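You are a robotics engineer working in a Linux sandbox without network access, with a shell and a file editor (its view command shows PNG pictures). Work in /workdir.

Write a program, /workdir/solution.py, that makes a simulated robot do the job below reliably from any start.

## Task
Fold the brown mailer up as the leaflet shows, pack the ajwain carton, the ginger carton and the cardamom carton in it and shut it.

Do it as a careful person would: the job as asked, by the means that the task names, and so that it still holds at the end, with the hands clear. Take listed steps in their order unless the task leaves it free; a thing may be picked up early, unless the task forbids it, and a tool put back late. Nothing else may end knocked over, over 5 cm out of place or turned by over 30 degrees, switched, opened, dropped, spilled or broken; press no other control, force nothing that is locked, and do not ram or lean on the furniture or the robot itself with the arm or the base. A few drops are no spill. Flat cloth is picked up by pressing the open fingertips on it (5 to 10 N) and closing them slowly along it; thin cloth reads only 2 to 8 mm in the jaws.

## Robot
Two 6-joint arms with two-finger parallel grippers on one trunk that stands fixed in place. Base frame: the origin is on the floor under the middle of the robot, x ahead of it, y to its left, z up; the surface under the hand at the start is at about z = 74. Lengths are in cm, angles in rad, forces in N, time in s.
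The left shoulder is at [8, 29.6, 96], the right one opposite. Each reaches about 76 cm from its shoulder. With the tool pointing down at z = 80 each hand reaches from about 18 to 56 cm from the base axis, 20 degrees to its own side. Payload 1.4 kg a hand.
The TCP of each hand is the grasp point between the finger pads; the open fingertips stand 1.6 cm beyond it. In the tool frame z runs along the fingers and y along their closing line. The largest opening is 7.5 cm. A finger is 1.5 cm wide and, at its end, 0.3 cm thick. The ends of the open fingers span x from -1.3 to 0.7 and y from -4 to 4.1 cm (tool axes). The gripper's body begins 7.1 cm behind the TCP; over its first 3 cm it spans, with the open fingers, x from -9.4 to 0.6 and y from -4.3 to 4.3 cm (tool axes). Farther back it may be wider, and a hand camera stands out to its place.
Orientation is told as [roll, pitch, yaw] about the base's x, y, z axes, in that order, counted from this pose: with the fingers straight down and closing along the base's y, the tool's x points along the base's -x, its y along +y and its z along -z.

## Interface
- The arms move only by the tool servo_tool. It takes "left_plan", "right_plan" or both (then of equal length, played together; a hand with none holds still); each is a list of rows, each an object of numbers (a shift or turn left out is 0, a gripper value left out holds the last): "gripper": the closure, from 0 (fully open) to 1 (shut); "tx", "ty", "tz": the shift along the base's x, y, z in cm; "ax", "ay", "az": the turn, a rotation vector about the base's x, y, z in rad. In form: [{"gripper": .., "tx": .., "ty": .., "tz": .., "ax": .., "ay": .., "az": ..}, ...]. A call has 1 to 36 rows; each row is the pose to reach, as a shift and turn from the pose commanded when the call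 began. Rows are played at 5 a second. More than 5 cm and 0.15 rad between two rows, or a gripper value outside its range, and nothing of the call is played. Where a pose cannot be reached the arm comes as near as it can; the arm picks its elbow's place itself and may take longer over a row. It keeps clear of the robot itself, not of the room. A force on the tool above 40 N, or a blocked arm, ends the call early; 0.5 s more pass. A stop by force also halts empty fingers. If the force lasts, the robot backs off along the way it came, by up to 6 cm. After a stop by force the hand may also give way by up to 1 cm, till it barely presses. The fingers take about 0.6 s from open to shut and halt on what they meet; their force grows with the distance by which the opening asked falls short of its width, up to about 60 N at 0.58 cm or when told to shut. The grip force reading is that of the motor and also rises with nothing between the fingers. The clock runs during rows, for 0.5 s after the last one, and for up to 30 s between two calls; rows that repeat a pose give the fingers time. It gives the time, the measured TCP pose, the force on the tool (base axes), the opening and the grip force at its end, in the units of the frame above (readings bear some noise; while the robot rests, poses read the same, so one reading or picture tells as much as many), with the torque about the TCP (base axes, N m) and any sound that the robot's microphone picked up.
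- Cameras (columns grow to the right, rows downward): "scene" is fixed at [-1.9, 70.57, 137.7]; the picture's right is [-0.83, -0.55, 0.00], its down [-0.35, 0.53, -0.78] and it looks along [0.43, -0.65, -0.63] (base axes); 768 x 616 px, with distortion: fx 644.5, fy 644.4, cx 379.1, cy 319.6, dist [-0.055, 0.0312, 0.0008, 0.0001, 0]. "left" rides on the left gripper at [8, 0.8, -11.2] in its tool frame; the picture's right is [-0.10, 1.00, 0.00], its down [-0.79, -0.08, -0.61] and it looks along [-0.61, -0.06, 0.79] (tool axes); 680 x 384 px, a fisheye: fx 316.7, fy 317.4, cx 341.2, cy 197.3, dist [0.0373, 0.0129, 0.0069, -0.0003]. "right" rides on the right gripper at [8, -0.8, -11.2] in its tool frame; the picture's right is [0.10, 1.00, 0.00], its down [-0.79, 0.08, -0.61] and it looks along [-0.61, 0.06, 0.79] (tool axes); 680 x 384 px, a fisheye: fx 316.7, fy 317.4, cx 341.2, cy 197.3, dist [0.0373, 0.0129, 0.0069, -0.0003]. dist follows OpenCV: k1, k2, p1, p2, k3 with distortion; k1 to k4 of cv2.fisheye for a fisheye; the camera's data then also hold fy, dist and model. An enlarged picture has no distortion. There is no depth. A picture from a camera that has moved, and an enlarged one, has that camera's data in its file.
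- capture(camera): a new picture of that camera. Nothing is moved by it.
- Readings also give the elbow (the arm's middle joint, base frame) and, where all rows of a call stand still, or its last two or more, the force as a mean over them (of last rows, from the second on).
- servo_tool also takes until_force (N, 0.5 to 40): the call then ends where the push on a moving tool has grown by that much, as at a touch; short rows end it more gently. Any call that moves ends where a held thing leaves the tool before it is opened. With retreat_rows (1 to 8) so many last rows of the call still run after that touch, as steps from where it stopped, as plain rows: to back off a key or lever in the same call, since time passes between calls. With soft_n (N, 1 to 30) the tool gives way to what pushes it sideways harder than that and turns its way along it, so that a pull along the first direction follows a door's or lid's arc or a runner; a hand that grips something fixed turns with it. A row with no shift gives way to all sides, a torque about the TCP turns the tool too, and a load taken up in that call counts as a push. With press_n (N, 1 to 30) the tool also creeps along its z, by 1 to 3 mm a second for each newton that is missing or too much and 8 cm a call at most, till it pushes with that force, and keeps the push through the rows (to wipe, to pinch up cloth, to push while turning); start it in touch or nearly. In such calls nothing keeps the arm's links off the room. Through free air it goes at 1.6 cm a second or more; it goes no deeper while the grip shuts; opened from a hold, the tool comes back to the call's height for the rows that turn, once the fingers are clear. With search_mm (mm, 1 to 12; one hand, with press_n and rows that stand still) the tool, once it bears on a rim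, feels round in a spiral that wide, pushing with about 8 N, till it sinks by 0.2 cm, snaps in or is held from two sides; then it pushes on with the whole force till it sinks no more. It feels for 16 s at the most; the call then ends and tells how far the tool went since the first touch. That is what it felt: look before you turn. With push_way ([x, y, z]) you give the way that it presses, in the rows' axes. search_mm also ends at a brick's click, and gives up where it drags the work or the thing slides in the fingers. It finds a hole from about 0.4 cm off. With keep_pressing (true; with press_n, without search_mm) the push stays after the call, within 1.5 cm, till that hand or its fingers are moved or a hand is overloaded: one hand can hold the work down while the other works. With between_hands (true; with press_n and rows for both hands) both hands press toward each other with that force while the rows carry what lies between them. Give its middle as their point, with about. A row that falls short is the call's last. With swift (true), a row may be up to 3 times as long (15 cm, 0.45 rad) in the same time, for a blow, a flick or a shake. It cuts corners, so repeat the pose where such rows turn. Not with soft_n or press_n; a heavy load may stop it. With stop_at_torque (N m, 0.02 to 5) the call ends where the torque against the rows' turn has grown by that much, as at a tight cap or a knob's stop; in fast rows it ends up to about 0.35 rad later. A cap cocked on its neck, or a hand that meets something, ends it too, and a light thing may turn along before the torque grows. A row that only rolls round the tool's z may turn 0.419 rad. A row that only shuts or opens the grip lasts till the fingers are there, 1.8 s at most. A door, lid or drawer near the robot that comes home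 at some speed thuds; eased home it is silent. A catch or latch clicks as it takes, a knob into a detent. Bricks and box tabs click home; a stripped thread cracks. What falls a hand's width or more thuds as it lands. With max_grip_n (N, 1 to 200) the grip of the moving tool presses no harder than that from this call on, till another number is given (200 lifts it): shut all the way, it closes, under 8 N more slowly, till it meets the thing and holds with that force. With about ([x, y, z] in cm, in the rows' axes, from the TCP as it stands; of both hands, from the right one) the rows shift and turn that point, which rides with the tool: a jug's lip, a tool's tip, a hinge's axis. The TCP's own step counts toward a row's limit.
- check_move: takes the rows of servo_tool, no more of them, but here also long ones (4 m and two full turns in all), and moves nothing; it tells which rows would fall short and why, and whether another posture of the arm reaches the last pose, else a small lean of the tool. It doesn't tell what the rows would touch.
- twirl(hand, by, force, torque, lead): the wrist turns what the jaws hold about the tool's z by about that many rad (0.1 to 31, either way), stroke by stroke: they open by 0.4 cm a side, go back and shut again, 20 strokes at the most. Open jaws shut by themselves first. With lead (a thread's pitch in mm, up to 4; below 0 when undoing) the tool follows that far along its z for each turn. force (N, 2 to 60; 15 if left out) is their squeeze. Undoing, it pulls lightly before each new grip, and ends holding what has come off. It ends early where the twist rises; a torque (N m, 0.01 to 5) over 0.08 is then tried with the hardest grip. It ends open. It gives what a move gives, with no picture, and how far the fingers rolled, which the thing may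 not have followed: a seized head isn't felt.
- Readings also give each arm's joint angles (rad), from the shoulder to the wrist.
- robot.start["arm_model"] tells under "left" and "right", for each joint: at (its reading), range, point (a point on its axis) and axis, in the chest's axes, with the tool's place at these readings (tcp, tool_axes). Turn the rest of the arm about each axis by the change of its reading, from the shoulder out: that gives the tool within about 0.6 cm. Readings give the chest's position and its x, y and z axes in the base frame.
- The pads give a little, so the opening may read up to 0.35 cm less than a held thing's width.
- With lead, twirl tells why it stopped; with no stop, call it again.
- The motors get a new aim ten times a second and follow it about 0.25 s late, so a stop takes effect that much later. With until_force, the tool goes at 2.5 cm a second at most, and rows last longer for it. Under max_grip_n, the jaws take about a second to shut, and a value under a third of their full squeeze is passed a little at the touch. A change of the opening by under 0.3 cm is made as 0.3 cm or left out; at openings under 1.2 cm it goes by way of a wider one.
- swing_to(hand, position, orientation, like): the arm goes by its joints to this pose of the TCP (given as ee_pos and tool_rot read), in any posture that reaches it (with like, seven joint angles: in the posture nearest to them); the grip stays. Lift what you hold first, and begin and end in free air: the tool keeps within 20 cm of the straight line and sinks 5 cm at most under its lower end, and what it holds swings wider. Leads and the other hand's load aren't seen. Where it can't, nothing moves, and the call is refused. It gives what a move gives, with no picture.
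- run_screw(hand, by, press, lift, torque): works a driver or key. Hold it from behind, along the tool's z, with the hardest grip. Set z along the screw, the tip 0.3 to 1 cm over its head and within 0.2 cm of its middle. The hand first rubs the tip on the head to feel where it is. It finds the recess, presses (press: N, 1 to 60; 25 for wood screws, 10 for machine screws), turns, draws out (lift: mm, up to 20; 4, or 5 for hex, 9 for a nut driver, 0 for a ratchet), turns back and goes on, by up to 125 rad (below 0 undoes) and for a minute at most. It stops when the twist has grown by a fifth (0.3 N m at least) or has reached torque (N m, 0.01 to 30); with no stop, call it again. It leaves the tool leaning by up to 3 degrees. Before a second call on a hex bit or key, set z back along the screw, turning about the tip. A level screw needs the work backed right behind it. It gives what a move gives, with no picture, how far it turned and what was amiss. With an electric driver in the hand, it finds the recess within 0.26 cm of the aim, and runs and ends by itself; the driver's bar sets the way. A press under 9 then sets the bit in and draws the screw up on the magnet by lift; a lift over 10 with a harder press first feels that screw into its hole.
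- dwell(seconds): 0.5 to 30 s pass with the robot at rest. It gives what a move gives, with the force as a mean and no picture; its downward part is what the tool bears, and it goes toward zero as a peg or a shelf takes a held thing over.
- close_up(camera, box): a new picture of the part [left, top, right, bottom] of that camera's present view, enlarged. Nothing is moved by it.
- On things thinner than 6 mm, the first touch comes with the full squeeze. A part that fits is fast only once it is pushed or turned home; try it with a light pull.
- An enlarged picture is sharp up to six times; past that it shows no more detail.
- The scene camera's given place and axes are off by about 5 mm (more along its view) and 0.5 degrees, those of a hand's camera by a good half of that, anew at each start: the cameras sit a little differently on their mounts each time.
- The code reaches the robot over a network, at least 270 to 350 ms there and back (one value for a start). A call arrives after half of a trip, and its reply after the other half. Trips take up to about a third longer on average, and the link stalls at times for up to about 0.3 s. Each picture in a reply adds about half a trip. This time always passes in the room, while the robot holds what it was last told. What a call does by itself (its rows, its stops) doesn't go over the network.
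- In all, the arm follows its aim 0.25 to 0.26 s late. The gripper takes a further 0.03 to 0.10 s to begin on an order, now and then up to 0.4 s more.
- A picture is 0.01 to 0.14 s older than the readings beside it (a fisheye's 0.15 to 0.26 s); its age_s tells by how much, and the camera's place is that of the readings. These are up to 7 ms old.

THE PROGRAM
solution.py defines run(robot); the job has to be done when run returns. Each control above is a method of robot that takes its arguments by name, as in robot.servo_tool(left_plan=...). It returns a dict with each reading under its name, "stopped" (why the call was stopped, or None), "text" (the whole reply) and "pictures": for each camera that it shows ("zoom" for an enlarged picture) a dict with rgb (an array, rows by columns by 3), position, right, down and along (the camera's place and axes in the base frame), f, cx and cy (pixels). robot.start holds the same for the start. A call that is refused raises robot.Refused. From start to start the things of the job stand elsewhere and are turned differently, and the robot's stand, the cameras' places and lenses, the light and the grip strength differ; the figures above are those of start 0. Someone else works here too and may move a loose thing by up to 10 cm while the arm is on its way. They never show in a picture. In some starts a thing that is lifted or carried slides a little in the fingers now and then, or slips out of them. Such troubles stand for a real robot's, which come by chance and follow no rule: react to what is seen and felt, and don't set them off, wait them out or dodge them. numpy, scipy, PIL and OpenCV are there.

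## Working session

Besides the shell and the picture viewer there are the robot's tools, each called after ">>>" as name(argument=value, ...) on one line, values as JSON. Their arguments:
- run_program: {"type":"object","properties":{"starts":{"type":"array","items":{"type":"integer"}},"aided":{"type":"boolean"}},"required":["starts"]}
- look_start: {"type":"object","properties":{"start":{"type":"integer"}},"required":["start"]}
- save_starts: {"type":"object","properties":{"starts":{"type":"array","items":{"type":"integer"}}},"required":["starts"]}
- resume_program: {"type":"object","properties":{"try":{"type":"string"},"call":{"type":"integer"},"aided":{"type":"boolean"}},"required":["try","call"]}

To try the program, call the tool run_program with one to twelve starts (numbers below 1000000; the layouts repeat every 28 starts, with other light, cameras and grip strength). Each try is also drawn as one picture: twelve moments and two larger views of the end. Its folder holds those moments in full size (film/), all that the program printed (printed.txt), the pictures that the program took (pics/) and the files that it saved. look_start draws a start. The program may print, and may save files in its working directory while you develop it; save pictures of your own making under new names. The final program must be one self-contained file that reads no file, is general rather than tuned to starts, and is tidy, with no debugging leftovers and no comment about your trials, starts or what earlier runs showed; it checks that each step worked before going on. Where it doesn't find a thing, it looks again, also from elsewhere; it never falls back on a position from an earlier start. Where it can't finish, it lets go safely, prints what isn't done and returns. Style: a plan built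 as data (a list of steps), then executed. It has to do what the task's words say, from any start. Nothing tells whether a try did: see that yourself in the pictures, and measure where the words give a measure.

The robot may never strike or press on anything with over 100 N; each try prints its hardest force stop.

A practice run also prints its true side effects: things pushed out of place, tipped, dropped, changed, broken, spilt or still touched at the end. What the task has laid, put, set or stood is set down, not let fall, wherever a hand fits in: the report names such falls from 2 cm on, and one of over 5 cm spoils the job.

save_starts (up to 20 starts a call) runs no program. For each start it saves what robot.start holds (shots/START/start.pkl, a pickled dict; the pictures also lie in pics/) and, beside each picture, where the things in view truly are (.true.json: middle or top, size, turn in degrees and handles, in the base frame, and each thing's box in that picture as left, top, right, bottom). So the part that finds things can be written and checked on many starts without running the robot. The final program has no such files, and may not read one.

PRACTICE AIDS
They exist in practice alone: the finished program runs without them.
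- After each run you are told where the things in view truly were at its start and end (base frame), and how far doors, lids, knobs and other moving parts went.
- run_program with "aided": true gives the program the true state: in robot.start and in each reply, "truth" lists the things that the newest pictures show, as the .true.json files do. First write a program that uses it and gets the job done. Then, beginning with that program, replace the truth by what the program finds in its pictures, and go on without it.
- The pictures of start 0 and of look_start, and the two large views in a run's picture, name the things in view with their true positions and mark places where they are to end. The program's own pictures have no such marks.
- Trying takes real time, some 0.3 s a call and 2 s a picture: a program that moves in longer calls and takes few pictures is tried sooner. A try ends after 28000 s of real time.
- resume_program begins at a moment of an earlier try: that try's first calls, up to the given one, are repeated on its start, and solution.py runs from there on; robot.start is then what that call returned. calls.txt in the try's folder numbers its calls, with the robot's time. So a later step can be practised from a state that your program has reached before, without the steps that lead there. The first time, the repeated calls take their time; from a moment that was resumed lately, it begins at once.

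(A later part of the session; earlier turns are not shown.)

>>> run_program(starts=[126,127,129,133,137,135,136,139,114,119])

```text
start 126: the program ran to its end; ended at 1314 s after 594 calls; force stops 0; side effects: none; picture: runs/106_start126/film.png
truly, at the start (base frame, cm): brown mailer middle [36.5, -8.1, 74.1], turned -61.0 degrees; ajwain carton middle [32.1, 26.6, 74.8], turned 167.0 degrees; brown mailer inside top [36.9, -7.9, 74.3], turned -61.0 degrees; ginger carton middle [57.3, 28.2, 74.8], turned -66.0 degrees; cardamom carton middle [42.1, -37.0, 74.8], turned 128.0 degrees; brown mailer front wall middle [28.4, -12.6, 74.1], turned to 0.0 degrees (shut 90.0, open 0.0); brown mailer right front ear middle [34.3, -23.1, 74.1], turned to -0.0 degrees (shut 90.0, open 0.0); brown mailer left inner wall middle [26.1, 10.6, 74.1], turned to 0.0 degrees (shut 90.0, open 0.0); brown mailer left wall top middle [28.0, 7.2, 74.1], turned to 0.0 degrees (shut 90.0, open 0.0); brown mailer left outer wall middle [30.0, 3.7, 74.1], turned to -0.0 degrees (shut 90.0, open 0.0); brown mailer left front ear middle [22.7, -2.0, 74.1], turned to -0.0 degrees (shut 90.0, open 0.0); brown mailer right outer wall middle [43.1, -19.9, 74.1], turned to -0.0 degrees (shut 90.0, open 0.0); brown mailer left back ear middle [38.7, 6.8, 74.1], turned to 0.0 degrees (shut 90.0, open 0.0); brown mailer right wall top middle [45.0, -23.4, 74.1], turned to 0.0 degrees (shut 90.0, open 0.0); brown mailer back wall middle [44.7, -3.6, 74.1], turned to -0.0 degrees (shut 90.0, open 0.0); brown mailer right inner wall middle [46.9, -26.8, 74.1], turned to 0.0 degrees (shut 90.0, open 0.0)
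truly, at the end (base frame, cm): brown mailer right wall top middle [40.6, -10.1, 81.4], turned to 90.5 degrees (shut 90.0, open 0.0); brown mailer left wall top middle [40.1, 8.9, 81.4], turned to 93.8 degrees (shut 90.0, open 0.0); brown mailer right outer wall middle [40.6, -10.4, 77.8], turned to 89.6 degrees (shut 90.0, open 0.0); brown mailer right lid wing middle [40.8, -9.3, 78.5], turned to 90.2 degrees (shut 90.0, open 0.0); brown mailer right inner wall middle [40.6, -9.7, 77.9], turned to 89.0 degrees (shut 90.0, open 0.0); brown mailer left outer wall middle [40.1, 9.3, 77.8], turned to 89.6 degrees (shut 90.0, open 0.0); brown mailer left lid wing middle [40.3, 8.1, 78.5], turned to 90.9 degrees (shut 90.0, open 0.0); brown mailer left inner wall middle [40.1, 8.6, 77.8], turned to 85.6 degrees (shut 90.0, open 0.0); brown mailer lid middle [40.4, -0.6, 81.2], turned to 91.5 degrees (shut 90.0, open 0.0); brown mailer front wall middle [34.6, -0.7, 77.8], turned to 89.4 degrees (shut 90.0, open 0.0); brown mailer back wall middle [45.9, -0.4, 77.8], turned to 90.9 degrees (shut 90.0, open 0.0)
truly, parts that move: brown mailer front wall turns from 90 (shut) to 0 (open) degrees: 0 at the start, 0 to 152.2 on the way, 89.4 at the end; brown mailer right front ear turns from 90 (shut) to 0 (open) degrees: -0 at the start, -48 to 158.2 on the way, 89.5 at the end; brown mailer left inner wall turns from 90 (shut) to 0 (open) degrees: 0 at the start, 0 to 111.5 on the way, 85.6 at the end; brown mailer left wall top turns from 90 (shut) to 0 (open) degrees: 0 at the start, 0 to 99.5 on the way, 93.8 at the end; brown mailer left outer wall turns from 90 (shut) to 0 (open) degrees: -0 at the start, -0 to 90.3 on the way, 89.6 at the end; brown mailer left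 front ear turns from 90 (shut) to 0 (open) degrees: -0 at the start, -48 to 155 on the way, 89.5 at the end; brown mailer right outer wall turns from 90 (shut) to 0 (open) degrees: -0 at the start, -0 to 90.4 on the way, 89.6 at the end; brown mailer left back ear turns from 90 (shut) to 0 (open) degrees: 0 at the start, -70.8 to 152.1 on the way, 89.5 at the end
The mailer is folded, packed and shut.

start 127: the program ran to its end; ended at 1195 s after 525 calls; force stops 0; side effects: none; picture: runs/106_start127/film.png
truly, at the start (base frame, cm): brown mailer middle [43.4, 12.4, 74.1], turned 48.0 degrees; ajwain carton middle [32.1, 44.7, 74.8], turned -98.0 degrees; brown mailer inside top [43.1, 12.7, 74.3], turned 48.0 degrees; ginger carton middle [41.9, 47.8, 74.8], turned -37.0 degrees; cardamom carton middle [44.5, -16.1, 74.8], turned -113.0 degrees; brown mailer left inner wall middle [29.0, -3.5, 74.1], turned to 0.0 degrees (shut 90.0, open 0.0); brown mailer left wall top middle [31.6, -0.6, 74.1], turned to 0.0 degrees (shut 90.0, open 0.0); brown mailer left outer wall middle [34.3, 2.4, 74.1], turned to -0.0 degrees (shut 90.0, open 0.0); brown mailer left back ear middle [28.5, 9.6, 74.1], turned to 0.0 degrees (shut 90.0, open 0.0); brown mailer left front ear middle [42.1, -2.7, 74.1], turned to -0.0 degrees (shut 90.0, open 0.0); brown mailer left lid wing middle [22.1, 16.3, 74.1], turned to 0.0 degrees (shut 90.0, open 0.0); brown mailer tuck flap middle [23.2, 30.6, 74.1], turned to -0.0 degrees (shut 90.0, open 0.0); brown mailer lid middle [29.7, 24.8, 74.1], turned to -0.0 degrees (shut 90.0, open 0.0); brown mailer back wall middle [36.5, 18.6, 74.1], turned to -0.0 degrees (shut 90.0, open 0.0); brown mailer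 right lid wing middle [37.4, 33.2, 74.1], turned to 0.0 degrees (shut 90.0, open 0.0); brown mailer front wall middle [50.2, 6.2, 74.1], turned to 0.0 degrees (shut 90.0, open 0.0)
truly, at the end (base frame, cm): brown mailer left wall top middle [41.3, 9.5, 81.4], turned to 94.8 degrees (shut 90.0, open 0.0); brown mailer right wall top middle [41.0, -9.5, 81.5], turned to 90.4 degrees (shut 90.0, open 0.0); brown mailer left outer wall middle [41.3, 9.9, 77.8], turned to 89.7 degrees (shut 90.0, open 0.0); brown mailer right outer wall middle [41.0, -9.9, 77.8], turned to 89.6 degrees (shut 90.0, open 0.0); brown mailer left lid wing middle [41.4, 8.6, 78.5], turned to 92.3 degrees (shut 90.0, open 0.0); brown mailer right lid wing middle [41.2, -8.7, 78.5], turned to 89.2 degrees (shut 90.0, open 0.0); brown mailer left inner wall middle [41.3, 9.2, 77.8], turned to 85.4 degrees (shut 90.0, open 0.0); brown mailer right inner wall middle [41.0, -9.1, 77.9], turned to 89.1 degrees (shut 90.0, open 0.0); brown mailer lid middle [41.2, 0.0, 81.2], turned to 91.3 degrees (shut 90.0, open 0.0); brown mailer front wall middle [35.4, 0.1, 77.8], turned to 89.3 degrees (shut 90.0, open 0.0); brown mailer back wall middle [46.7, -0.1, 77.8], turned to 91.0 degrees (shut 90.0, open 0.0); leaflet middle [83.7, 13.8, 87.3], turned -96.0 degrees
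truly, parts that move: brown mailer left inner wall turns from 90 (shut) to 0 (open) degrees: 0 at the start, 0 to 110 on the way, 85.4 at the end; brown mailer left wall top turns from 90 (shut) to 0 (open) degrees: 0 at the start, 0 to 99.4 on the way, 94.8 at the end; brown mailer left outer wall turns from 90 (shut) to 0 (open) degrees: -0 at the start, -0 to 90.3 on the way, 89.7 at the end; brown mailer left back ear turns from 90 (shut) to 0 (open) degrees: 0 at the start, -71.9 to 151.3 on the way, 89.5 at the end; brown mailer left front ear turns from 90 (shut) to 0 (open) degrees: -0 at the start, -38 to 152.9 on the way, 89.5 at the end; brown mailer left lid wing turns from 90 (shut) to 0 (open) degrees: 0 at the start, -7 to 154.9 on the way, 92.3 at the end; brown mailer tuck flap turns from 90 (shut) to 0 (open) degrees: -0 at the start, -0 to 133.2 on the way, 88.3 at the end; brown mailer lid turns from 90 (shut) to 0 (open) degrees: -0 at the start, -35.2 to 91.4 on the way, 91.3 at the end
The mailer is folded, packed and shut.

start 129: the program ran to its end; ended at 1217 s after 548 calls; force stops 0; side effects: none; picture: runs/106_start129/film.png
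truly, at the start (base frame, cm): brown mailer middle [42.5, -2.1, 74.1], turned -95.0 degrees; ajwain carton middle [39.5, 36.0, 74.8], turned -95.0 degrees; brown mailer inside top [42.9, -2.2, 74.3], turned -95.0 degrees; ginger carton middle [57.6, 39.5, 74.8], turned 38.0 degrees; cardamom carton middle [51.5, -37.9, 74.8], turned -41.0 degrees; brown mailer left front ear middle [34.5, 10.6, 74.1], turned to -0.0 degrees (shut 90.0, open 0.0); brown mailer left wall top middle [44.1, 15.3, 74.1], turned to 0.0 degrees (shut 90.0, open 0.0); brown mailer left outer wall middle [43.7, 11.3, 74.1], turned to -0.0 degrees (shut 90.0, open 0.0); brown mailer left inner wall middle [44.4, 19.2, 74.1], turned to 0.0 degrees (shut 90.0, open 0.0); brown mailer front wall middle [33.3, -1.3, 74.1], turned to -0.0 degrees (shut 90.0, open 0.0); brown mailer right inner wall middle [40.7, -23.4, 74.1], turned to 0.0 degrees (shut 90.0, open 0.0); brown mailer left back ear middle [52.7, 9.1, 74.1], turned to 0.0 degrees (shut 90.0, open 0.0); brown mailer right wall top middle [41.0, -19.5, 74.1], turned to 0.0 degrees (shut 90.0, open 0.0); brown mailer back wall middle [51.8, -2.9, 74.1], turned to -0.0 degrees (shut 90.0, open 0.0); brown mailer right front ear middle [32.4, -13.3, 74.1], turned to -0.0 degrees (shut 90.0, open 0.0); brown mailer right outer wall middle [41.4, -15.6, 74.1], turned to -0.0 degrees (shut 90.0, open 0.0)
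truly, at the end (base frame, cm): brown mailer right wall top middle [41.1, -9.9, 81.4], turned to 90.5 degrees (shut 90.0, open 0.0); brown mailer left wall top middle [42.2, 9.1, 81.5], turned to 90.2 degrees (shut 90.0, open 0.0); brown mailer right outer wall middle [41.1, -10.2, 77.8], turned to 89.6 degrees (shut 90.0, open 0.0); brown mailer right lid wing middle [41.4, -9.0, 78.5], turned to 90.8 degrees (shut 90.0, open 0.0); brown mailer right inner wall middle [41.1, -9.5, 77.9], turned to 88.9 degrees (shut 90.0, open 0.0); brown mailer left outer wall middle [42.2, 9.5, 77.8], turned to 89.6 degrees (shut 90.0, open 0.0); brown mailer left lid wing middle [42.3, 8.3, 78.5], turned to 89.9 degrees (shut 90.0, open 0.0); brown mailer left inner wall middle [42.2, 8.8, 77.9], turned to 89.2 degrees (shut 90.0, open 0.0); brown mailer lid middle [41.7, -0.4, 81.2], turned to 91.5 degrees (shut 90.0, open 0.0); brown mailer back wall middle [47.2, -0.7, 77.8], turned to 90.9 degrees (shut 90.0, open 0.0); brown mailer front wall middle [36.0, 0.0, 77.8], turned to 89.4 degrees (shut 90.0, open 0.0)
truly, parts that move: brown mailer left front ear turns from 90 (shut) to 0 (open) degrees: -0 at the start, -36.4 to 155.3 on the way, 89.5 at the end; brown mailer left wall top turns from 90 (shut) to 0 (open) degrees: 0 at the start, 0 to 99.4 on the way, 90.2 at the end; brown mailer left outer wall turns from 90 (shut) to 0 (open) degrees: -0 at the start, -0 to 90.3 on the way, 89.6 at the end; brown mailer left inner wall turns from 90 (shut) to 0 (open) degrees: 0 at the start, 0 to 110.6 on the way, 89.2 at the end; brown mailer front wall turns from 90 (shut) to 0 (open) degrees: -0 at the start, -0 to 149.2 on the way, 89.4 at the end; brown mailer right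 inner wall turns from 90 (shut) to 0 (open) degrees: 0 at the start, 0 to 111 on the way, 88.9 at the end; brown mailer left back ear turns from 90 (shut) to 0 (open) degrees: 0 at the start, -42.8 to 152.6 on the way, 89.5 at the end; brown mailer right wall top turns from 90 (shut) to 0 (open) degrees: 0 at the start, 0 to 99.2 on the way, 90.5 at the end
The mailer is folded, packed and shut.

start 133: the program ran to its end; ended at 1250 s after 567 calls; force stops 0; side effects: none; picture: runs/106_start133/film.png
truly, at the start (base frame, cm): brown mailer middle [44.2, -9.6, 74.1], turned -24.0 degrees; ajwain carton middle [23.2, 13.3, 74.8], turned 24.0 degrees; brown mailer inside top [44.4, -9.2, 74.3], turned -24.0 degrees; ginger carton middle [25.4, 33.5, 74.8], turned -61.0 degrees; cardamom carton middle [22.5, -41.4, 74.8], turned -121.0 degrees; brown mailer left front ear middle [29.5, -13.0, 74.1], turned to -0.0 degrees (shut 90.0, open 0.0); brown mailer left outer wall middle [31.9, -4.0, 74.1], turned to -0.0 degrees (shut 90.0, open 0.0); brown mailer front wall middle [40.4, -18.0, 74.1], turned to 0.0 degrees (shut 90.0, open 0.0); brown mailer left wall top middle [28.2, -2.4, 74.1], turned to 0.0 degrees (shut 90.0, open 0.0); brown mailer left inner wall middle [24.7, -0.8, 74.1], turned to 0.0 degrees (shut 90.0, open 0.0); brown mailer left back ear middle [37.0, 3.7, 74.1], turned to 0.0 degrees (shut 90.0, open 0.0); brown mailer left lid wing middle [41.3, 11.9, 74.1], turned to 0.0 degrees (shut 90.0, open 0.0); brown mailer back wall middle [48.0, -1.1, 74.1], turned to -0.0 degrees (shut 90.0, open 0.0); brown mailer right front ear middle [51.4, -22.8, 74.1], turned to -0.0 degrees (shut 90.0, open 0.0); brown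 mailer right outer wall middle [56.5, -15.1, 74.1], turned to -0.0 degrees (shut 90.0, open 0.0); brown mailer lid middle [51.7, 7.3, 74.1], turned to -0.0 degrees (shut 90.0, open 0.0)
truly, at the end (base frame, cm): brown mailer right wall top middle [40.5, -10.0, 81.5], turned to 90.3 degrees (shut 90.0, open 0.0); brown mailer left wall top middle [40.7, 9.1, 81.4], turned to 91.1 degrees (shut 90.0, open 0.0); brown mailer right outer wall middle [40.5, -10.3, 77.8], turned to 89.6 degrees (shut 90.0, open 0.0); brown mailer right lid wing middle [40.7, -9.2, 78.5], turned to 89.8 degrees (shut 90.0, open 0.0); brown mailer left outer wall middle [40.7, 9.4, 77.8], turned to 89.6 degrees (shut 90.0, open 0.0); brown mailer right inner wall middle [40.5, -9.6, 77.9], turned to 89.1 degrees (shut 90.0, open 0.0); brown mailer left lid wing middle [40.9, 8.2, 78.5], turned to 91.7 degrees (shut 90.0, open 0.0); brown mailer left inner wall middle [40.7, 8.7, 77.8], turned to 88.3 degrees (shut 90.0, open 0.0); brown mailer lid middle [40.6, -0.4, 81.2], turned to 91.5 degrees (shut 90.0, open 0.0); brown mailer back wall middle [46.2, -0.5, 77.8], turned to 90.9 degrees (shut 90.0, open 0.0); brown mailer tuck flap middle [35.2, -0.4, 77.7], turned to 88.1 degrees (shut 90.0, open 0.0); brown mailer front wall middle [34.9, -0.4, 77.8], turned to 89.4 degrees (shut 90.0, open 0.0); leaflet middle [78.6, -15.0, 87.3], turned -94.0 degrees
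truly, parts that move: brown mailer left front ear turns from 90 (shut) to 0 (open) degrees: -0 at the start, -56.3 to 153.8 on the way, 89.5 at the end; brown mailer left outer wall turns from 90 (shut) to 0 (open) degrees: -0 at the start, -0 to 90.3 on the way, 89.6 at the end; brown mailer front wall turns from 90 (shut) to 0 (open) degrees: 0 at the start, 0 to 154.4 on the way, 89.4 at the end; brown mailer left wall top turns from 90 (shut) to 0 (open) degrees: 0 at the start, 0 to 99.4 on the way, 91.1 at the end; brown mailer left inner wall turns from 90 (shut) to 0 (open) degrees: 0 at the start, 0 to 110.9 on the way, 88.3 at the end; brown mailer left back ear turns from 90 (shut) to 0 (open) degrees: 0 at the start, -65.9 to 152 on the way, 89.5 at the end; brown mailer left lid wing turns from 90 (shut) to 0 (open) degrees: 0 at the start, -2.9 to 153.7 on the way, 91.7 at the end; brown mailer back wall turns from 90 (shut) to 0 (open) degrees: -0 at the start, -0 to 157.5 on the way, 90.9 at the end
The mailer is folded, packed and shut.

start 137: the program ran to its end; ended at 1236 s after 541 calls; force stops 0; side effects: none; picture: runs/106_start137/film.png
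truly, at the start (base frame, cm): brown mailer middle [41.3, 16.7, 74.1], turned -145.0 degrees; ajwain carton middle [27.0, 41.6, 74.8], turned 64.0 degrees; brown mailer inside top [41.5, 16.4, 74.3], turned -145.0 degrees; ginger carton middle [46.3, 41.7, 74.8], turned -140.0 degrees; cardamom carton middle [30.6, -21.5, 74.8], turned -80.0 degrees; brown mailer right inner wall middle [23.8, 4.3, 74.1], turned to 0.0 degrees (shut 90.0, open 0.0); brown mailer right wall top middle [27.0, 6.6, 74.1], turned to 0.0 degrees (shut 90.0, open 0.0); brown mailer right outer wall middle [30.3, 8.9, 74.1], turned to -0.0 degrees (shut 90.0, open 0.0); brown mailer right back ear middle [36.8, 2.3, 74.1], turned to 0.0 degrees (shut 90.0, open 0.0); brown mailer right front ear middle [26.2, 17.2, 74.1], turned to -0.0 degrees (shut 90.0, open 0.0); brown mailer right lid wing middle [42.6, -4.9, 74.1], turned to 0.0 degrees (shut 90.0, open 0.0); brown mailer front wall middle [35.9, 24.3, 74.1], turned to 0.0 degrees (shut 90.0, open 0.0); brown mailer back wall middle [46.7, 9.1, 74.1], turned to -0.0 degrees (shut 90.0, open 0.0); brown mailer left front ear middle [45.8, 31.1, 74.1], turned to -0.0 degrees (shut 90.0, open 0.0); brown mailer lid middle [52.0, 1.7, 74.1], turned to -0.0 degrees (shut 90.0, open 0.0); brown mailer left outer wall middle [52.3, 24.5, 74.1], turned to -0.0 degrees (shut 90.0, open 0.0)
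truly, at the end (base frame, cm): brown mailer right wall top middle [40.9, -10.2, 81.5], turned to 90.0 degrees (shut 90.0, open 0.0); brown mailer left wall top middle [40.9, 8.8, 81.4], turned to 93.9 degrees (shut 90.0, open 0.0); brown mailer right outer wall middle [40.9, -10.5, 77.8], turned to 89.6 degrees (shut 90.0, open 0.0); brown mailer right lid wing middle [41.1, -9.4, 78.5], turned to 90.0 degrees (shut 90.0, open 0.0); brown mailer right inner wall middle [40.9, -9.8, 77.9], turned to 89.4 degrees (shut 90.0, open 0.0); brown mailer left outer wall middle [40.9, 9.2, 77.8], turned to 89.6 degrees (shut 90.0, open 0.0); brown mailer left lid wing middle [41.1, 7.9, 78.5], turned to 91.5 degrees (shut 90.0, open 0.0); brown mailer left inner wall middle [40.9, 8.4, 77.8], turned to 85.5 degrees (shut 90.0, open 0.0); brown mailer lid middle [40.9, -0.7, 81.2], turned to 91.5 degrees (shut 90.0, open 0.0); brown mailer back wall middle [46.5, -0.7, 77.8], turned to 90.9 degrees (shut 90.0, open 0.0); brown mailer front wall middle [35.2, -0.7, 77.8], turned to 89.4 degrees (shut 90.0, open 0.0); leaflet middle [81.2, 8.6, 87.3], turned -83.0 degrees
truly, parts that move: brown mailer right inner wall turns from 90 (shut) to 0 (open) degrees: 0 at the start, 0 to 106.1 on the way, 89.4 at the end; brown mailer right wall top turns from 90 (shut) to 0 (open) degrees: 0 at the start, 0 to 99.3 on the way, 90 at the end; brown mailer right outer wall turns from 90 (shut) to 0 (open) degrees: -0 at the start, -0 to 90.4 on the way, 89.6 at the end; brown mailer right back ear turns from 90 (shut) to 0 (open) degrees: 0 at the start, -65.5 to 157.6 on the way, 89.5 at the end; brown mailer right front ear turns from 90 (shut) to 0 (open) degrees: -0 at the start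, -60.1 to 157.3 on the way, 89.5 at the end; brown mailer right lid wing turns from 90 (shut) to 0 (open) degrees: 0 at the start, -0.1 to 151 on the way, 90 at the end; brown mailer front wall turns from 90 (shut) to 0 (open) degrees: 0 at the start, 0 to 155.8 on the way, 89.4 at the end; brown mailer back wall turns from 90 (shut) to 0 (open) degrees: -0 at the start, -0 to 157.3 on the way, 90.9 at the end
The mailer is folded, packed and shut.

start 135: the program ran to its end; ended at 1181 s after 539 calls; force stops 0; side effects: none; picture: runs/106_start135/film.png
truly, at the start (base frame, cm): brown mailer middle [43.7, -6.1, 74.1], turned -81.0 degrees; ajwain carton middle [53.4, 18.2, 74.8], turned 136.0 degrees; brown mailer inside top [44.1, -6.0, 74.3], turned -81.0 degrees; ginger carton middle [44.7, 37.7, 74.8], turned 56.0 degrees; cardamom carton middle [42.5, -41.9, 74.8], turned -119.0 degrees; brown mailer left inner wall middle [40.3, 15.0, 74.1], turned to 0.0 degrees (shut 90.0, open 0.0); brown mailer left wall top middle [40.9, 11.2, 74.1], turned to 0.0 degrees (shut 90.0, open 0.0); brown mailer left outer wall middle [41.6, 7.2, 74.1], turned to -0.0 degrees (shut 90.0, open 0.0); brown mailer front wall middle [34.6, -7.6, 74.1], turned to 0.0 degrees (shut 90.0, open 0.0); brown mailer left front ear middle [32.8, 4.3, 74.1], turned to -0.0 degrees (shut 90.0, open 0.0); brown mailer right front ear middle [36.6, -19.4, 74.1], turned to -0.0 degrees (shut 90.0, open 0.0); brown mailer left back ear middle [50.8, 7.3, 74.1], turned to 0.0 degrees (shut 90.0, open 0.0); brown mailer right outer wall middle [45.9, -19.4, 74.1], turned to -0.0 degrees (shut 90.0, open 0.0); brown mailer right wall top middle [46.5, -23.3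, 74.1], turned to 0.0 degrees (shut 90.0, open 0.0); brown mailer left lid wing middle [60.0, 8.1, 74.1], turned to 0.0 degrees (shut 90.0, open 0.0); brown mailer right inner wall middle [47.2, -27.2, 74.1], turned to 0.0 degrees (shut 90.0, open 0.0)
truly, at the end (base frame, cm): brown mailer right wall top middle [40.0, -10.0, 81.4], turned to 90.6 degrees (shut 90.0, open 0.0); brown mailer left wall top middle [40.2, 9.1, 81.4], turned to 90.6 degrees (shut 90.0, open 0.0); brown mailer right outer wall middle [40.0, -10.3, 77.8], turned to 89.6 degrees (shut 90.0, open 0.0); brown mailer right lid wing middle [40.2, -9.2, 78.5], turned to 89.7 degrees (shut 90.0, open 0.0); brown mailer right inner wall middle [40.0, -9.6, 77.8], turned to 88.8 degrees (shut 90.0, open 0.0); brown mailer left outer wall middle [40.2, 9.4, 77.8], turned to 89.6 degrees (shut 90.0, open 0.0); brown mailer left lid wing middle [40.4, 8.2, 78.5], turned to 90.2 degrees (shut 90.0, open 0.0); brown mailer left inner wall middle [40.2, 8.7, 77.8], turned to 88.8 degrees (shut 90.0, open 0.0); brown mailer lid middle [40.1, -0.5, 81.2], turned to 91.5 degrees (shut 90.0, open 0.0); brown mailer back wall middle [45.7, -0.5, 77.8], turned to 90.9 degrees (shut 90.0, open 0.0); brown mailer front wall middle [34.4, -0.4, 77.8], turned to 89.4 degrees (shut 90.0, open 0.0)
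truly, parts that move: brown mailer left inner wall turns from 90 (shut) to 0 (open) degrees: 0 at the start, 0 to 110.4 on the way, 88.8 at the end; brown mailer left wall top turns from 90 (shut) to 0 (open) degrees: 0 at the start, 0 to 99.7 on the way, 90.6 at the end; brown mailer left outer wall turns from 90 (shut) to 0 (open) degrees: -0 at the start, -0 to 90.3 on the way, 89.6 at the end; brown mailer front wall turns from 90 (shut) to 0 (open) degrees: 0 at the start, 0 to 152.8 on the way, 89.4 at the end; brown mailer left front ear turns from 90 (shut) to 0 (open) degrees: -0 at the start, -50.1 to 153.9 on the way, 89.5 at the end; brown mailer right front ear turns from 90 (shut) to 0 (open) degrees: -0 at the start, -50.1 to 161.9 on the way, 89.5 at the end; brown mailer left back ear turns from 90 (shut) to 0 (open) degrees: 0 at the start, -60.6 to 152.9 on the way, 89.5 at the end; brown mailer right outer wall turns from 90 (shut) to 0 (open) degrees: -0 at the start, -0 to 90.3 on the way, 89.6 at the end
The mailer is folded, packed and shut.

start 136: the program ran to its end; ended at 1201 s after 523 calls; force stops 0; side effects: none; picture: runs/106_start136/film.png
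truly, at the start (base frame, cm): brown mailer middle [46.0, 8.2, 74.1], turned -48.0 degrees; ajwain carton middle [44.4, 49.8, 74.8], turned 76.0 degrees; brown mailer inside top [46.3, 8.4, 74.3], turned -48.0 degrees; ginger carton middle [54.8, 42.7, 74.8], turned -143.0 degrees; cardamom carton middle [48.0, -16.8, 74.8], turned 147.0 degrees; brown mailer front wall middle [39.2, 1.9, 74.1], turned to 0.0 degrees (shut 90.0, open 0.0); brown mailer left front ear middle [31.2, 10.9, 74.1], turned to -0.0 degrees (shut 90.0, open 0.0); brown mailer right front ear middle [47.3, -6.9, 74.1], turned to -0.0 degrees (shut 90.0, open 0.0); brown mailer left outer wall middle [36.9, 18.2, 74.1], turned to -0.0 degrees (shut 90.0, open 0.0); brown mailer left wall top middle [34.3, 21.1, 74.1], turned to 0.0 degrees (shut 90.0, open 0.0); brown mailer left inner wall middle [31.6, 24.0, 74.1], turned to 0.0 degrees (shut 90.0, open 0.0); brown mailer right outer wall middle [55.1, -1.8, 74.1], turned to -0.0 degrees (shut 90.0, open 0.0); brown mailer back wall middle [52.9, 14.4, 74.1], turned to -0.0 degrees (shut 90.0, open 0.0); brown mailer right wall top middle [57.8, -4.8, 74.1], turned to 0.0 degrees (shut 90.0, open 0.0); brown mailer left back ear middle [44.7, 23.2, 74.1], turned to 0.0 degrees (shut 90.0, open 0.0); brown mailer right inner wall middle [60.4, -7.7, 74.1], turned to 0.0 degrees (shut 90.0, open 0.0)
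truly, at the end (base frame, cm): brown mailer right wall top middle [40.1, -9.6, 81.4], turned to 90.9 degrees (shut 90.0, open 0.0); brown mailer left wall top middle [40.0, 9.4, 81.4], turned to 92.0 degrees (shut 90.0, open 0.0); brown mailer right outer wall middle [40.1, -10.0, 77.8], turned to 89.6 degrees (shut 90.0, open 0.0); brown mailer right lid wing middle [40.3, -8.8, 78.5], turned to 90.7 degrees (shut 90.0, open 0.0); brown mailer left outer wall middle [40.0, 9.7, 77.8], turned to 89.6 degrees (shut 90.0, open 0.0); brown mailer right inner wall middle [40.1, -9.3, 77.8], turned to 88.6 degrees (shut 90.0, open 0.0); brown mailer left lid wing middle [40.2, 8.6, 78.5], turned to 90.3 degrees (shut 90.0, open 0.0); brown mailer left inner wall middle [40.0, 9.0, 77.8], turned to 87.4 degrees (shut 90.0, open 0.0); brown mailer lid middle [40.1, -0.1, 81.2], turned to 91.5 degrees (shut 90.0, open 0.0); brown mailer back wall middle [45.6, -0.1, 77.8], turned to 90.9 degrees (shut 90.0, open 0.0); brown mailer tuck flap middle [34.7, -0.1, 77.7], turned to 88.2 degrees (shut 90.0, open 0.0); brown mailer front wall middle [34.4, -0.1, 77.8], turned to 89.4 degrees (shut 90.0, open 0.0)
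truly, parts that move: brown mailer front wall turns from 90 (shut) to 0 (open) degrees: 0 at the start, 0 to 149.8 on the way, 89.4 at the end; brown mailer left front ear turns from 90 (shut) to 0 (open) degrees: -0 at the start, -38.8 to 153.5 on the way, 89.5 at the end; brown mailer right front ear turns from 90 (shut) to 0 (open) degrees: -0 at the start, -38.8 to 157.5 on the way, 89.5 at the end; brown mailer left outer wall turns from 90 (shut) to 0 (open) degrees: -0 at the start, -0 to 90.3 on the way, 89.6 at the end; brown mailer left wall top turns from 90 (shut) to 0 (open) degrees: 0 at the start, 0 to 99.5 on the way, 92 at the end; brown mailer left inner wall turns from 90 (shut) to 0 (open) degrees: 0 at the start, 0 to 105.8 on the way, 87.4 at the end; brown mailer right outer wall turns from 90 (shut) to 0 (open) degrees: -0 at the start, -0 to 90.3 on the way, 89.6 at the end; brown mailer back wall turns from 90 (shut) to 0 (open) degrees: -0 at the start, -0 to 158.3 on the way, 90.9 at the end
The mailer is folded, packed and shut.

start 139: the program ran to its end; ended at 1400 s after 627 calls; force stops 0; side effects: none; picture: runs/106_start139/film.png
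truly, at the start (base frame, cm): brown mailer middle [41.3, -10.1, 74.1], turned -107.0 degrees; ajwain carton middle [37.7, 19.1, 74.8], turned -127.0 degrees; brown mailer inside top [41.7, -10.2, 74.3], turned -107.0 degrees; ginger carton middle [43.3, 34.1, 74.8], turned 73.0 degrees; cardamom carton middle [43.8, -39.5, 74.8], turned 81.0 degrees; brown mailer left front ear middle [36.0, 4.1, 74.1], turned to -0.0 degrees (shut 90.0, open 0.0); brown mailer left wall top middle [46.3, 6.7, 74.1], turned to 0.0 degrees (shut 90.0, open 0.0); brown mailer left outer wall middle [45.2, 2.9, 74.1], turned to -0.0 degrees (shut 90.0, open 0.0); brown mailer left inner wall middle [47.4, 10.4, 74.1], turned to 0.0 degrees (shut 90.0, open 0.0); brown mailer right front ear middle [29.1, -19.0, 74.1], turned to -0.0 degrees (shut 90.0, open 0.0); brown mailer front wall middle [32.4, -7.4, 74.1], turned to -0.0 degrees (shut 90.0, open 0.0); brown mailer right outer wall middle [37.5, -23.0, 74.1], turned to -0.0 degrees (shut 90.0, open 0.0); brown mailer right wall top middle [36.3, -26.8, 74.1], turned to 0.0 degrees (shut 90.0, open 0.0); brown mailer right inner wall middle [35.2, -30.6, 74.1], turned to 0.0 degrees (shut 90.0, open 0.0); brown mailer left back ear middle [53.5, -1.2, 74.1], turned to 0.0 degrees (shut 90.0, open 0.0); brown mailer right back ear middle [46.7, -24.2, 74.1], turned to 0.0 degrees (shut 90.0, open 0.0)
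truly, at the end (base frame, cm): brown mailer middle [43.5, 2.9, 74.1], turned -93.0 degrees; brown mailer left wall top middle [44.1, 12.4, 81.4], turned to 91.5 degrees (shut 90.0, open 0.0); brown mailer left lid wing middle [43.6, 11.6, 80.3], turned to 91.2 degrees (shut 90.0, open 0.0); brown mailer left outer wall middle [44.1, 12.7, 77.8], turned to 89.6 degrees (shut 90.0, open 0.0); brown mailer right wall top middle [43.0, -6.6, 81.5], turned to 90.3 degrees (shut 90.0, open 0.0); brown mailer right lid wing middle [42.6, -5.7, 80.3], turned to 90.4 degrees (shut 90.0, open 0.0); brown mailer right outer wall middle [43.0, -6.9, 77.8], turned to 89.6 degrees (shut 90.0, open 0.0); brown mailer lid middle [43.8, 2.9, 82.9], turned to 73.7 degrees (shut 90.0, open 0.0); brown mailer tuck flap middle [38.3, 3.2, 81.0], turned to 102.6 degrees (shut 90.0, open 0.0); brown mailer front wall middle [37.9, 3.2, 77.8], turned to 89.8 degrees (shut 90.0, open 0.0)
truly, parts that move: brown mailer left front ear turns from 90 (shut) to 0 (open) degrees: -0 at the start, -52.2 to 153.9 on the way, 89.5 at the end; brown mailer left wall top turns from 90 (shut) to 0 (open) degrees: 0 at the start, 0 to 96.3 on the way, 91.5 at the end; brown mailer left outer wall turns from 90 (shut) to 0 (open) degrees: -0 at the start, -0 to 90.3 on the way, 89.6 at the end; brown mailer left inner wall turns from 90 (shut) to 0 (open) degrees: 0 at the start, 0 to 105.2 on the way, 87.9 at the end; brown mailer right front ear turns from 90 (shut) to 0 (open) degrees: -0 at the start, -52.2 to 155.9 on the way, 89.5 at the end; brown mailer front wall turns from 90 (shut) to 0 (open) degrees: -0 at the start, -0 to 153.4 on the way, 89.8 at the end; brown mailer right outer wall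 turns from 90 (shut) to 0 (open) degrees: -0 at the start, -0 to 90.3 on the way, 89.6 at the end; brown mailer right wall top turns from 90 (shut) to 0 (open) degrees: 0 at the start, 0 to 99.3 on the way, 90.3 at the end
Stopped, because the lid does not go all the way down. Not done: shut the lid

start 114: the program ran to its end; ended at 1243 s after 561 calls; force stops 0; side effects: none; picture: runs/106_start114/film.png
truly, at the start (base frame, cm): brown mailer middle [45.2, 12.0, 74.1], turned -80.0 degrees; ajwain carton middle [51.0, 43.2, 74.8], turned -30.0 degrees; brown mailer inside top [45.6, 12.1, 74.3], turned -80.0 degrees; ginger carton middle [64.2, 38.0, 74.8], turned 135.0 degrees; cardamom carton middle [55.7, -37.6, 74.8], turned -46.0 degrees; brown mailer right front ear middle [38.4, -1.5, 74.1], turned to -0.0 degrees (shut 90.0, open 0.0); brown mailer front wall middle [36.1, 10.3, 74.1], turned to -0.0 degrees (shut 90.0, open 0.0); brown mailer left front ear middle [34.1, 22.2, 74.1], turned to -0.0 degrees (shut 90.0, open 0.0); brown mailer right outer wall middle [47.7, -1.3, 74.1], turned to -0.0 degrees (shut 90.0, open 0.0); brown mailer right wall top middle [48.4, -5.2, 74.1], turned to 0.0 degrees (shut 90.0, open 0.0); brown mailer left outer wall middle [42.8, 25.3, 74.1], turned to -0.0 degrees (shut 90.0, open 0.0); brown mailer right inner wall middle [49.1, -9.0, 74.1], turned to 0.0 degrees (shut 90.0, open 0.0); brown mailer left wall top middle [42.1, 29.2, 74.1], turned to 0.0 degrees (shut 90.0, open 0.0); brown mailer left inner wall middle [41.4, 33.1, 74.1], turned to 0.0 degrees (shut 90.0, open 0.0); brown mailer right back ear middle [56.4, 1.8, 74.1], turned to 0.0 degrees (shut 90.0, open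 0.0); brown mailer left back ear middle [52.1, 25.5, 74.1], turned to 0.0 degrees (shut 90.0, open 0.0)
truly, at the end (base frame, cm): brown mailer left wall top middle [44.7, 9.3, 81.4], turned to 94.8 degrees (shut 90.0, open 0.0); brown mailer right wall top middle [44.5, -9.7, 81.4], turned to 90.5 degrees (shut 90.0, open 0.0); brown mailer left outer wall middle [44.7, 9.7, 77.8], turned to 89.7 degrees (shut 90.0, open 0.0); brown mailer left lid wing middle [44.9, 8.5, 78.5], turned to 89.5 degrees (shut 90.0, open 0.0); brown mailer right outer wall middle [44.5, -10.0, 77.8], turned to 89.6 degrees (shut 90.0, open 0.0); brown mailer left inner wall middle [44.7, 9.0, 77.8], turned to 85.5 degrees (shut 90.0, open 0.0); brown mailer right lid wing middle [44.7, -8.9, 78.5], turned to 90.0 degrees (shut 90.0, open 0.0); brown mailer right inner wall middle [44.5, -9.3, 77.9], turned to 89.0 degrees (shut 90.0, open 0.0); brown mailer lid middle [44.6, -0.2, 81.2], turned to 91.2 degrees (shut 90.0, open 0.0); brown mailer back wall middle [50.2, -0.2, 77.8], turned to 91.0 degrees (shut 90.0, open 0.0); brown mailer front wall middle [38.9, -0.1, 77.8], turned to 89.3 degrees (shut 90.0, open 0.0)
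truly, parts that move: brown mailer right front ear turns from 90 (shut) to 0 (open) degrees: -0 at the start, -59.4 to 154.8 on the way, 89.5 at the end; brown mailer front wall turns from 90 (shut) to 0 (open) degrees: -0 at the start, -0 to 155.3 on the way, 89.3 at the end; brown mailer left front ear turns from 90 (shut) to 0 (open) degrees: -0 at the start, -59.4 to 152.3 on the way, 89.5 at the end; brown mailer right outer wall turns from 90 (shut) to 0 (open) degrees: -0 at the start, -0 to 90.3 on the way, 89.6 at the end; brown mailer right wall top turns from 90 (shut) to 0 (open) degrees: 0 at the start, 0 to 99.5 on the way, 90.5 at the end; brown mailer left outer wall turns from 90 (shut) to 0 (open) degrees: -0 at the start, -0 to 90.3 on the way, 89.7 at the end; brown mailer right inner wall turns from 90 (shut) to 0 (open) degrees: 0 at the start, 0 to 110.9 on the way, 89 at the end; brown mailer left wall top turns from 90 (shut) to 0 (open) degrees: 0 at the start, 0 to 96.6 on the way, 94.8 at the end
The mailer is folded, packed and shut.

start 119: the program ran to its end; ended at 1518 s after 688 calls; force stops 1, the hardest at 40 N; side effects: none; picture: runs/106_start119/film.png
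truly, at the start (base frame, cm): brown mailer middle [31.0, -8.3, 74.1], turned -69.0 degrees; ajwain carton middle [25.1, 23.6, 74.8], turned -93.0 degrees; brown mailer inside top [31.4, -8.1, 74.3], turned -69.0 degrees; ginger carton middle [47.1, 31.1, 74.8], turned -130.0 degrees; cardamom carton middle [24.6, -34.7, 74.8], turned -76.0 degrees; brown mailer right outer wall middle [35.9, -20.8, 74.1], turned to -0.0 degrees (shut 90.0, open 0.0); brown mailer left wall top middle [24.7, 8.0, 74.1], turned to 0.0 degrees (shut 90.0, open 0.0); brown mailer left inner wall middle [23.2, 11.7, 74.1], turned to 0.0 degrees (shut 90.0, open 0.0); brown mailer right wall top middle [37.4, -24.6, 74.1], turned to 0.0 degrees (shut 90.0, open 0.0); brown mailer left back ear middle [35.2, 6.3, 74.1], turned to 0.0 degrees (shut 90.0, open 0.0); brown mailer left outer wall middle [26.1, 4.3, 74.1], turned to -0.0 degrees (shut 90.0, open 0.0); brown mailer right back ear middle [43.9, -16.1, 74.1], turned to 0.0 degrees (shut 90.0, open 0.0); brown mailer right front ear middle [26.8, -22.8, 74.1], turned to -0.0 degrees (shut 90.0, open 0.0); brown mailer right inner wall middle [38.8, -28.2, 74.1], turned to 0.0 degrees (shut 90.0, open 0.0); brown mailer left lid wing middle [44.0, 9.0, 74.1], turned to 0.0 degrees (shut 90.0, open 0.0); brown mailer back wall middle [39.7, -4.9, 74.1], turned to -0.0 degrees (shut 90.0, open 0.0)
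truly, at the end (base frame, cm): brown mailer right wall top middle [39.1, -9.8, 81.4], turned to 91.2 degrees (shut 90.0, open 0.0); brown mailer left wall top middle [38.7, 9.2, 81.4], turned to 90.4 degrees (shut 90.0, open 0.0); brown mailer right outer wall middle [39.1, -10.2, 77.8], turned to 89.6 degrees (shut 90.0, open 0.0); brown mailer right lid wing middle [39.2, -8.9, 78.5], turned to 91.5 degrees (shut 90.0, open 0.0); brown mailer right inner wall middle [39.1, -9.5, 77.8], turned to 88.3 degrees (shut 90.0, open 0.0); brown mailer left outer wall middle [38.7, 9.5, 77.8], turned to 89.6 degrees (shut 90.0, open 0.0); brown mailer left lid wing middle [38.9, 8.3, 78.5], turned to 91.8 degrees (shut 90.0, open 0.0); brown mailer left inner wall middle [38.7, 8.8, 77.9], turned to 89.1 degrees (shut 90.0, open 0.0); brown mailer lid middle [38.9, -0.3, 81.2], turned to 91.5 degrees (shut 90.0, open 0.0); brown mailer back wall middle [44.4, -0.2, 77.8], turned to 90.9 degrees (shut 90.0, open 0.0); brown mailer front wall middle [33.2, -0.4, 77.8], turned to 89.4 degrees (shut 90.0, open 0.0); leaflet middle [76.9, -13.6, 87.3], turned -87.0 degrees
truly, parts that move: brown mailer right outer wall turns from 90 (shut) to 0 (open) degrees: -0 at the start, -0 to 90.4 on the way, 89.6 at the end; brown mailer left wall top turns from 90 (shut) to 0 (open) degrees: 0 at the start, 0 to 99.5 on the way, 90.4 at the end; brown mailer left inner wall turns from 90 (shut) to 0 (open) degrees: 0 at the start, 0 to 111 on the way, 89.1 at the end; brown mailer right wall top turns from 90 (shut) to 0 (open) degrees: 0 at the start, 0 to 99.5 on the way, 91.2 at the end; brown mailer left back ear turns from 90 (shut) to 0 (open) degrees: 0 at the start, -69.2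 to 152.4 on the way, 89.5 at the end; brown mailer left outer wall turns from 90 (shut) to 0 (open) degrees: -0 at the start, -0 to 90.3 on the way, 89.6 at the end; brown mailer right back ear turns from 90 (shut) to 0 (open) degrees: 0 at the start, -69.2 to 156.4 on the way, 89.5 at the end; brown mailer right front ear turns from 90 (shut) to 0 (open) degrees: -0 at the start, -56.3 to 159.5 on the way, 89.5 at the end
The mailer is folded, packed and shut.
```

```bash
cd /workdir && cmp solution.py tmp/final_a.py && echo same && ls runs | tail -15 && ls runs/106_start139 && ls runs/106_start139/pics | tail -30 && cat runs/106_start139/printed.txt && tail -40 runs/106_start139/calls.txt | cut -c1-200
```

```text
same
104_start45
104_start46
104_start49
104_start53
105_start63
106_start114
106_start119
106_start126
106_start127
106_start129
106_start133
106_start135
106_start136
106_start137
106_start139
calls.txt
film
film.png
pics
printed.txt
solution.py
608_right.json
608_right.png
610_left.json
610_left.png
611_right.json
611_right.png
644_left.json
644_left.png
645_right.json
645_right.png
647_left.json
647_left.png
648_right.json
648_right.png
659_left.json
659_left.png
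660_right.json
660_right.png
662_left.json
662_left.png
663_right.json
663_right.png
673_left.json
673_left.png
674_right.json
674_right.png
676_left.json
676_left.png
677_right.json
677_right.png
Stopped, because the lid does not go all the way down. Not done: shut the lid
588 1304.4 s capture
589 1306.5 s servo_tool
590 1306.9 s capture
591 1307.4 s capture
592 1313.6 s servo_tool
593 1316.1 s servo_tool
594 1317.8 s servo_tool
595 1319.4 s servo_tool
596 1328.3 s dwell
597 1331.9 s servo_tool
598 1333.3 s servo_tool
599 1334.8 s servo_tool
600 1336.7 s servo_tool
601 1337.1 s capture
602 1337.6 s capture
603 1339.7 s servo_tool
604 1340.0 s capture
605 1340.6 s capture
606 1346.1 s servo_tool
607 1348.6 s servo_tool
608 1350.3 s servo_tool
609 1351.9 s servo_tool
610 1360.8 s dwell
611 1364.2 s servo_tool
612 1365.7 s servo_tool
613 1367.2 s servo_tool
614 1369.1 s servo_tool
615 1369.4 s capture
616 1370.0 s capture
617 1372.0 s servo_tool
618 1372.4 s capture
619 1373.0 s capture
620 1378.5 s servo_tool
621 1380.9 s servo_tool
622 1382.6 s servo_tool
623 1384.3 s servo_tool
624 1393.1 s dwell
625 1396.6 s servo_tool
626 1398.1 s servo_tool
627 1399.5 s servo_tool
```

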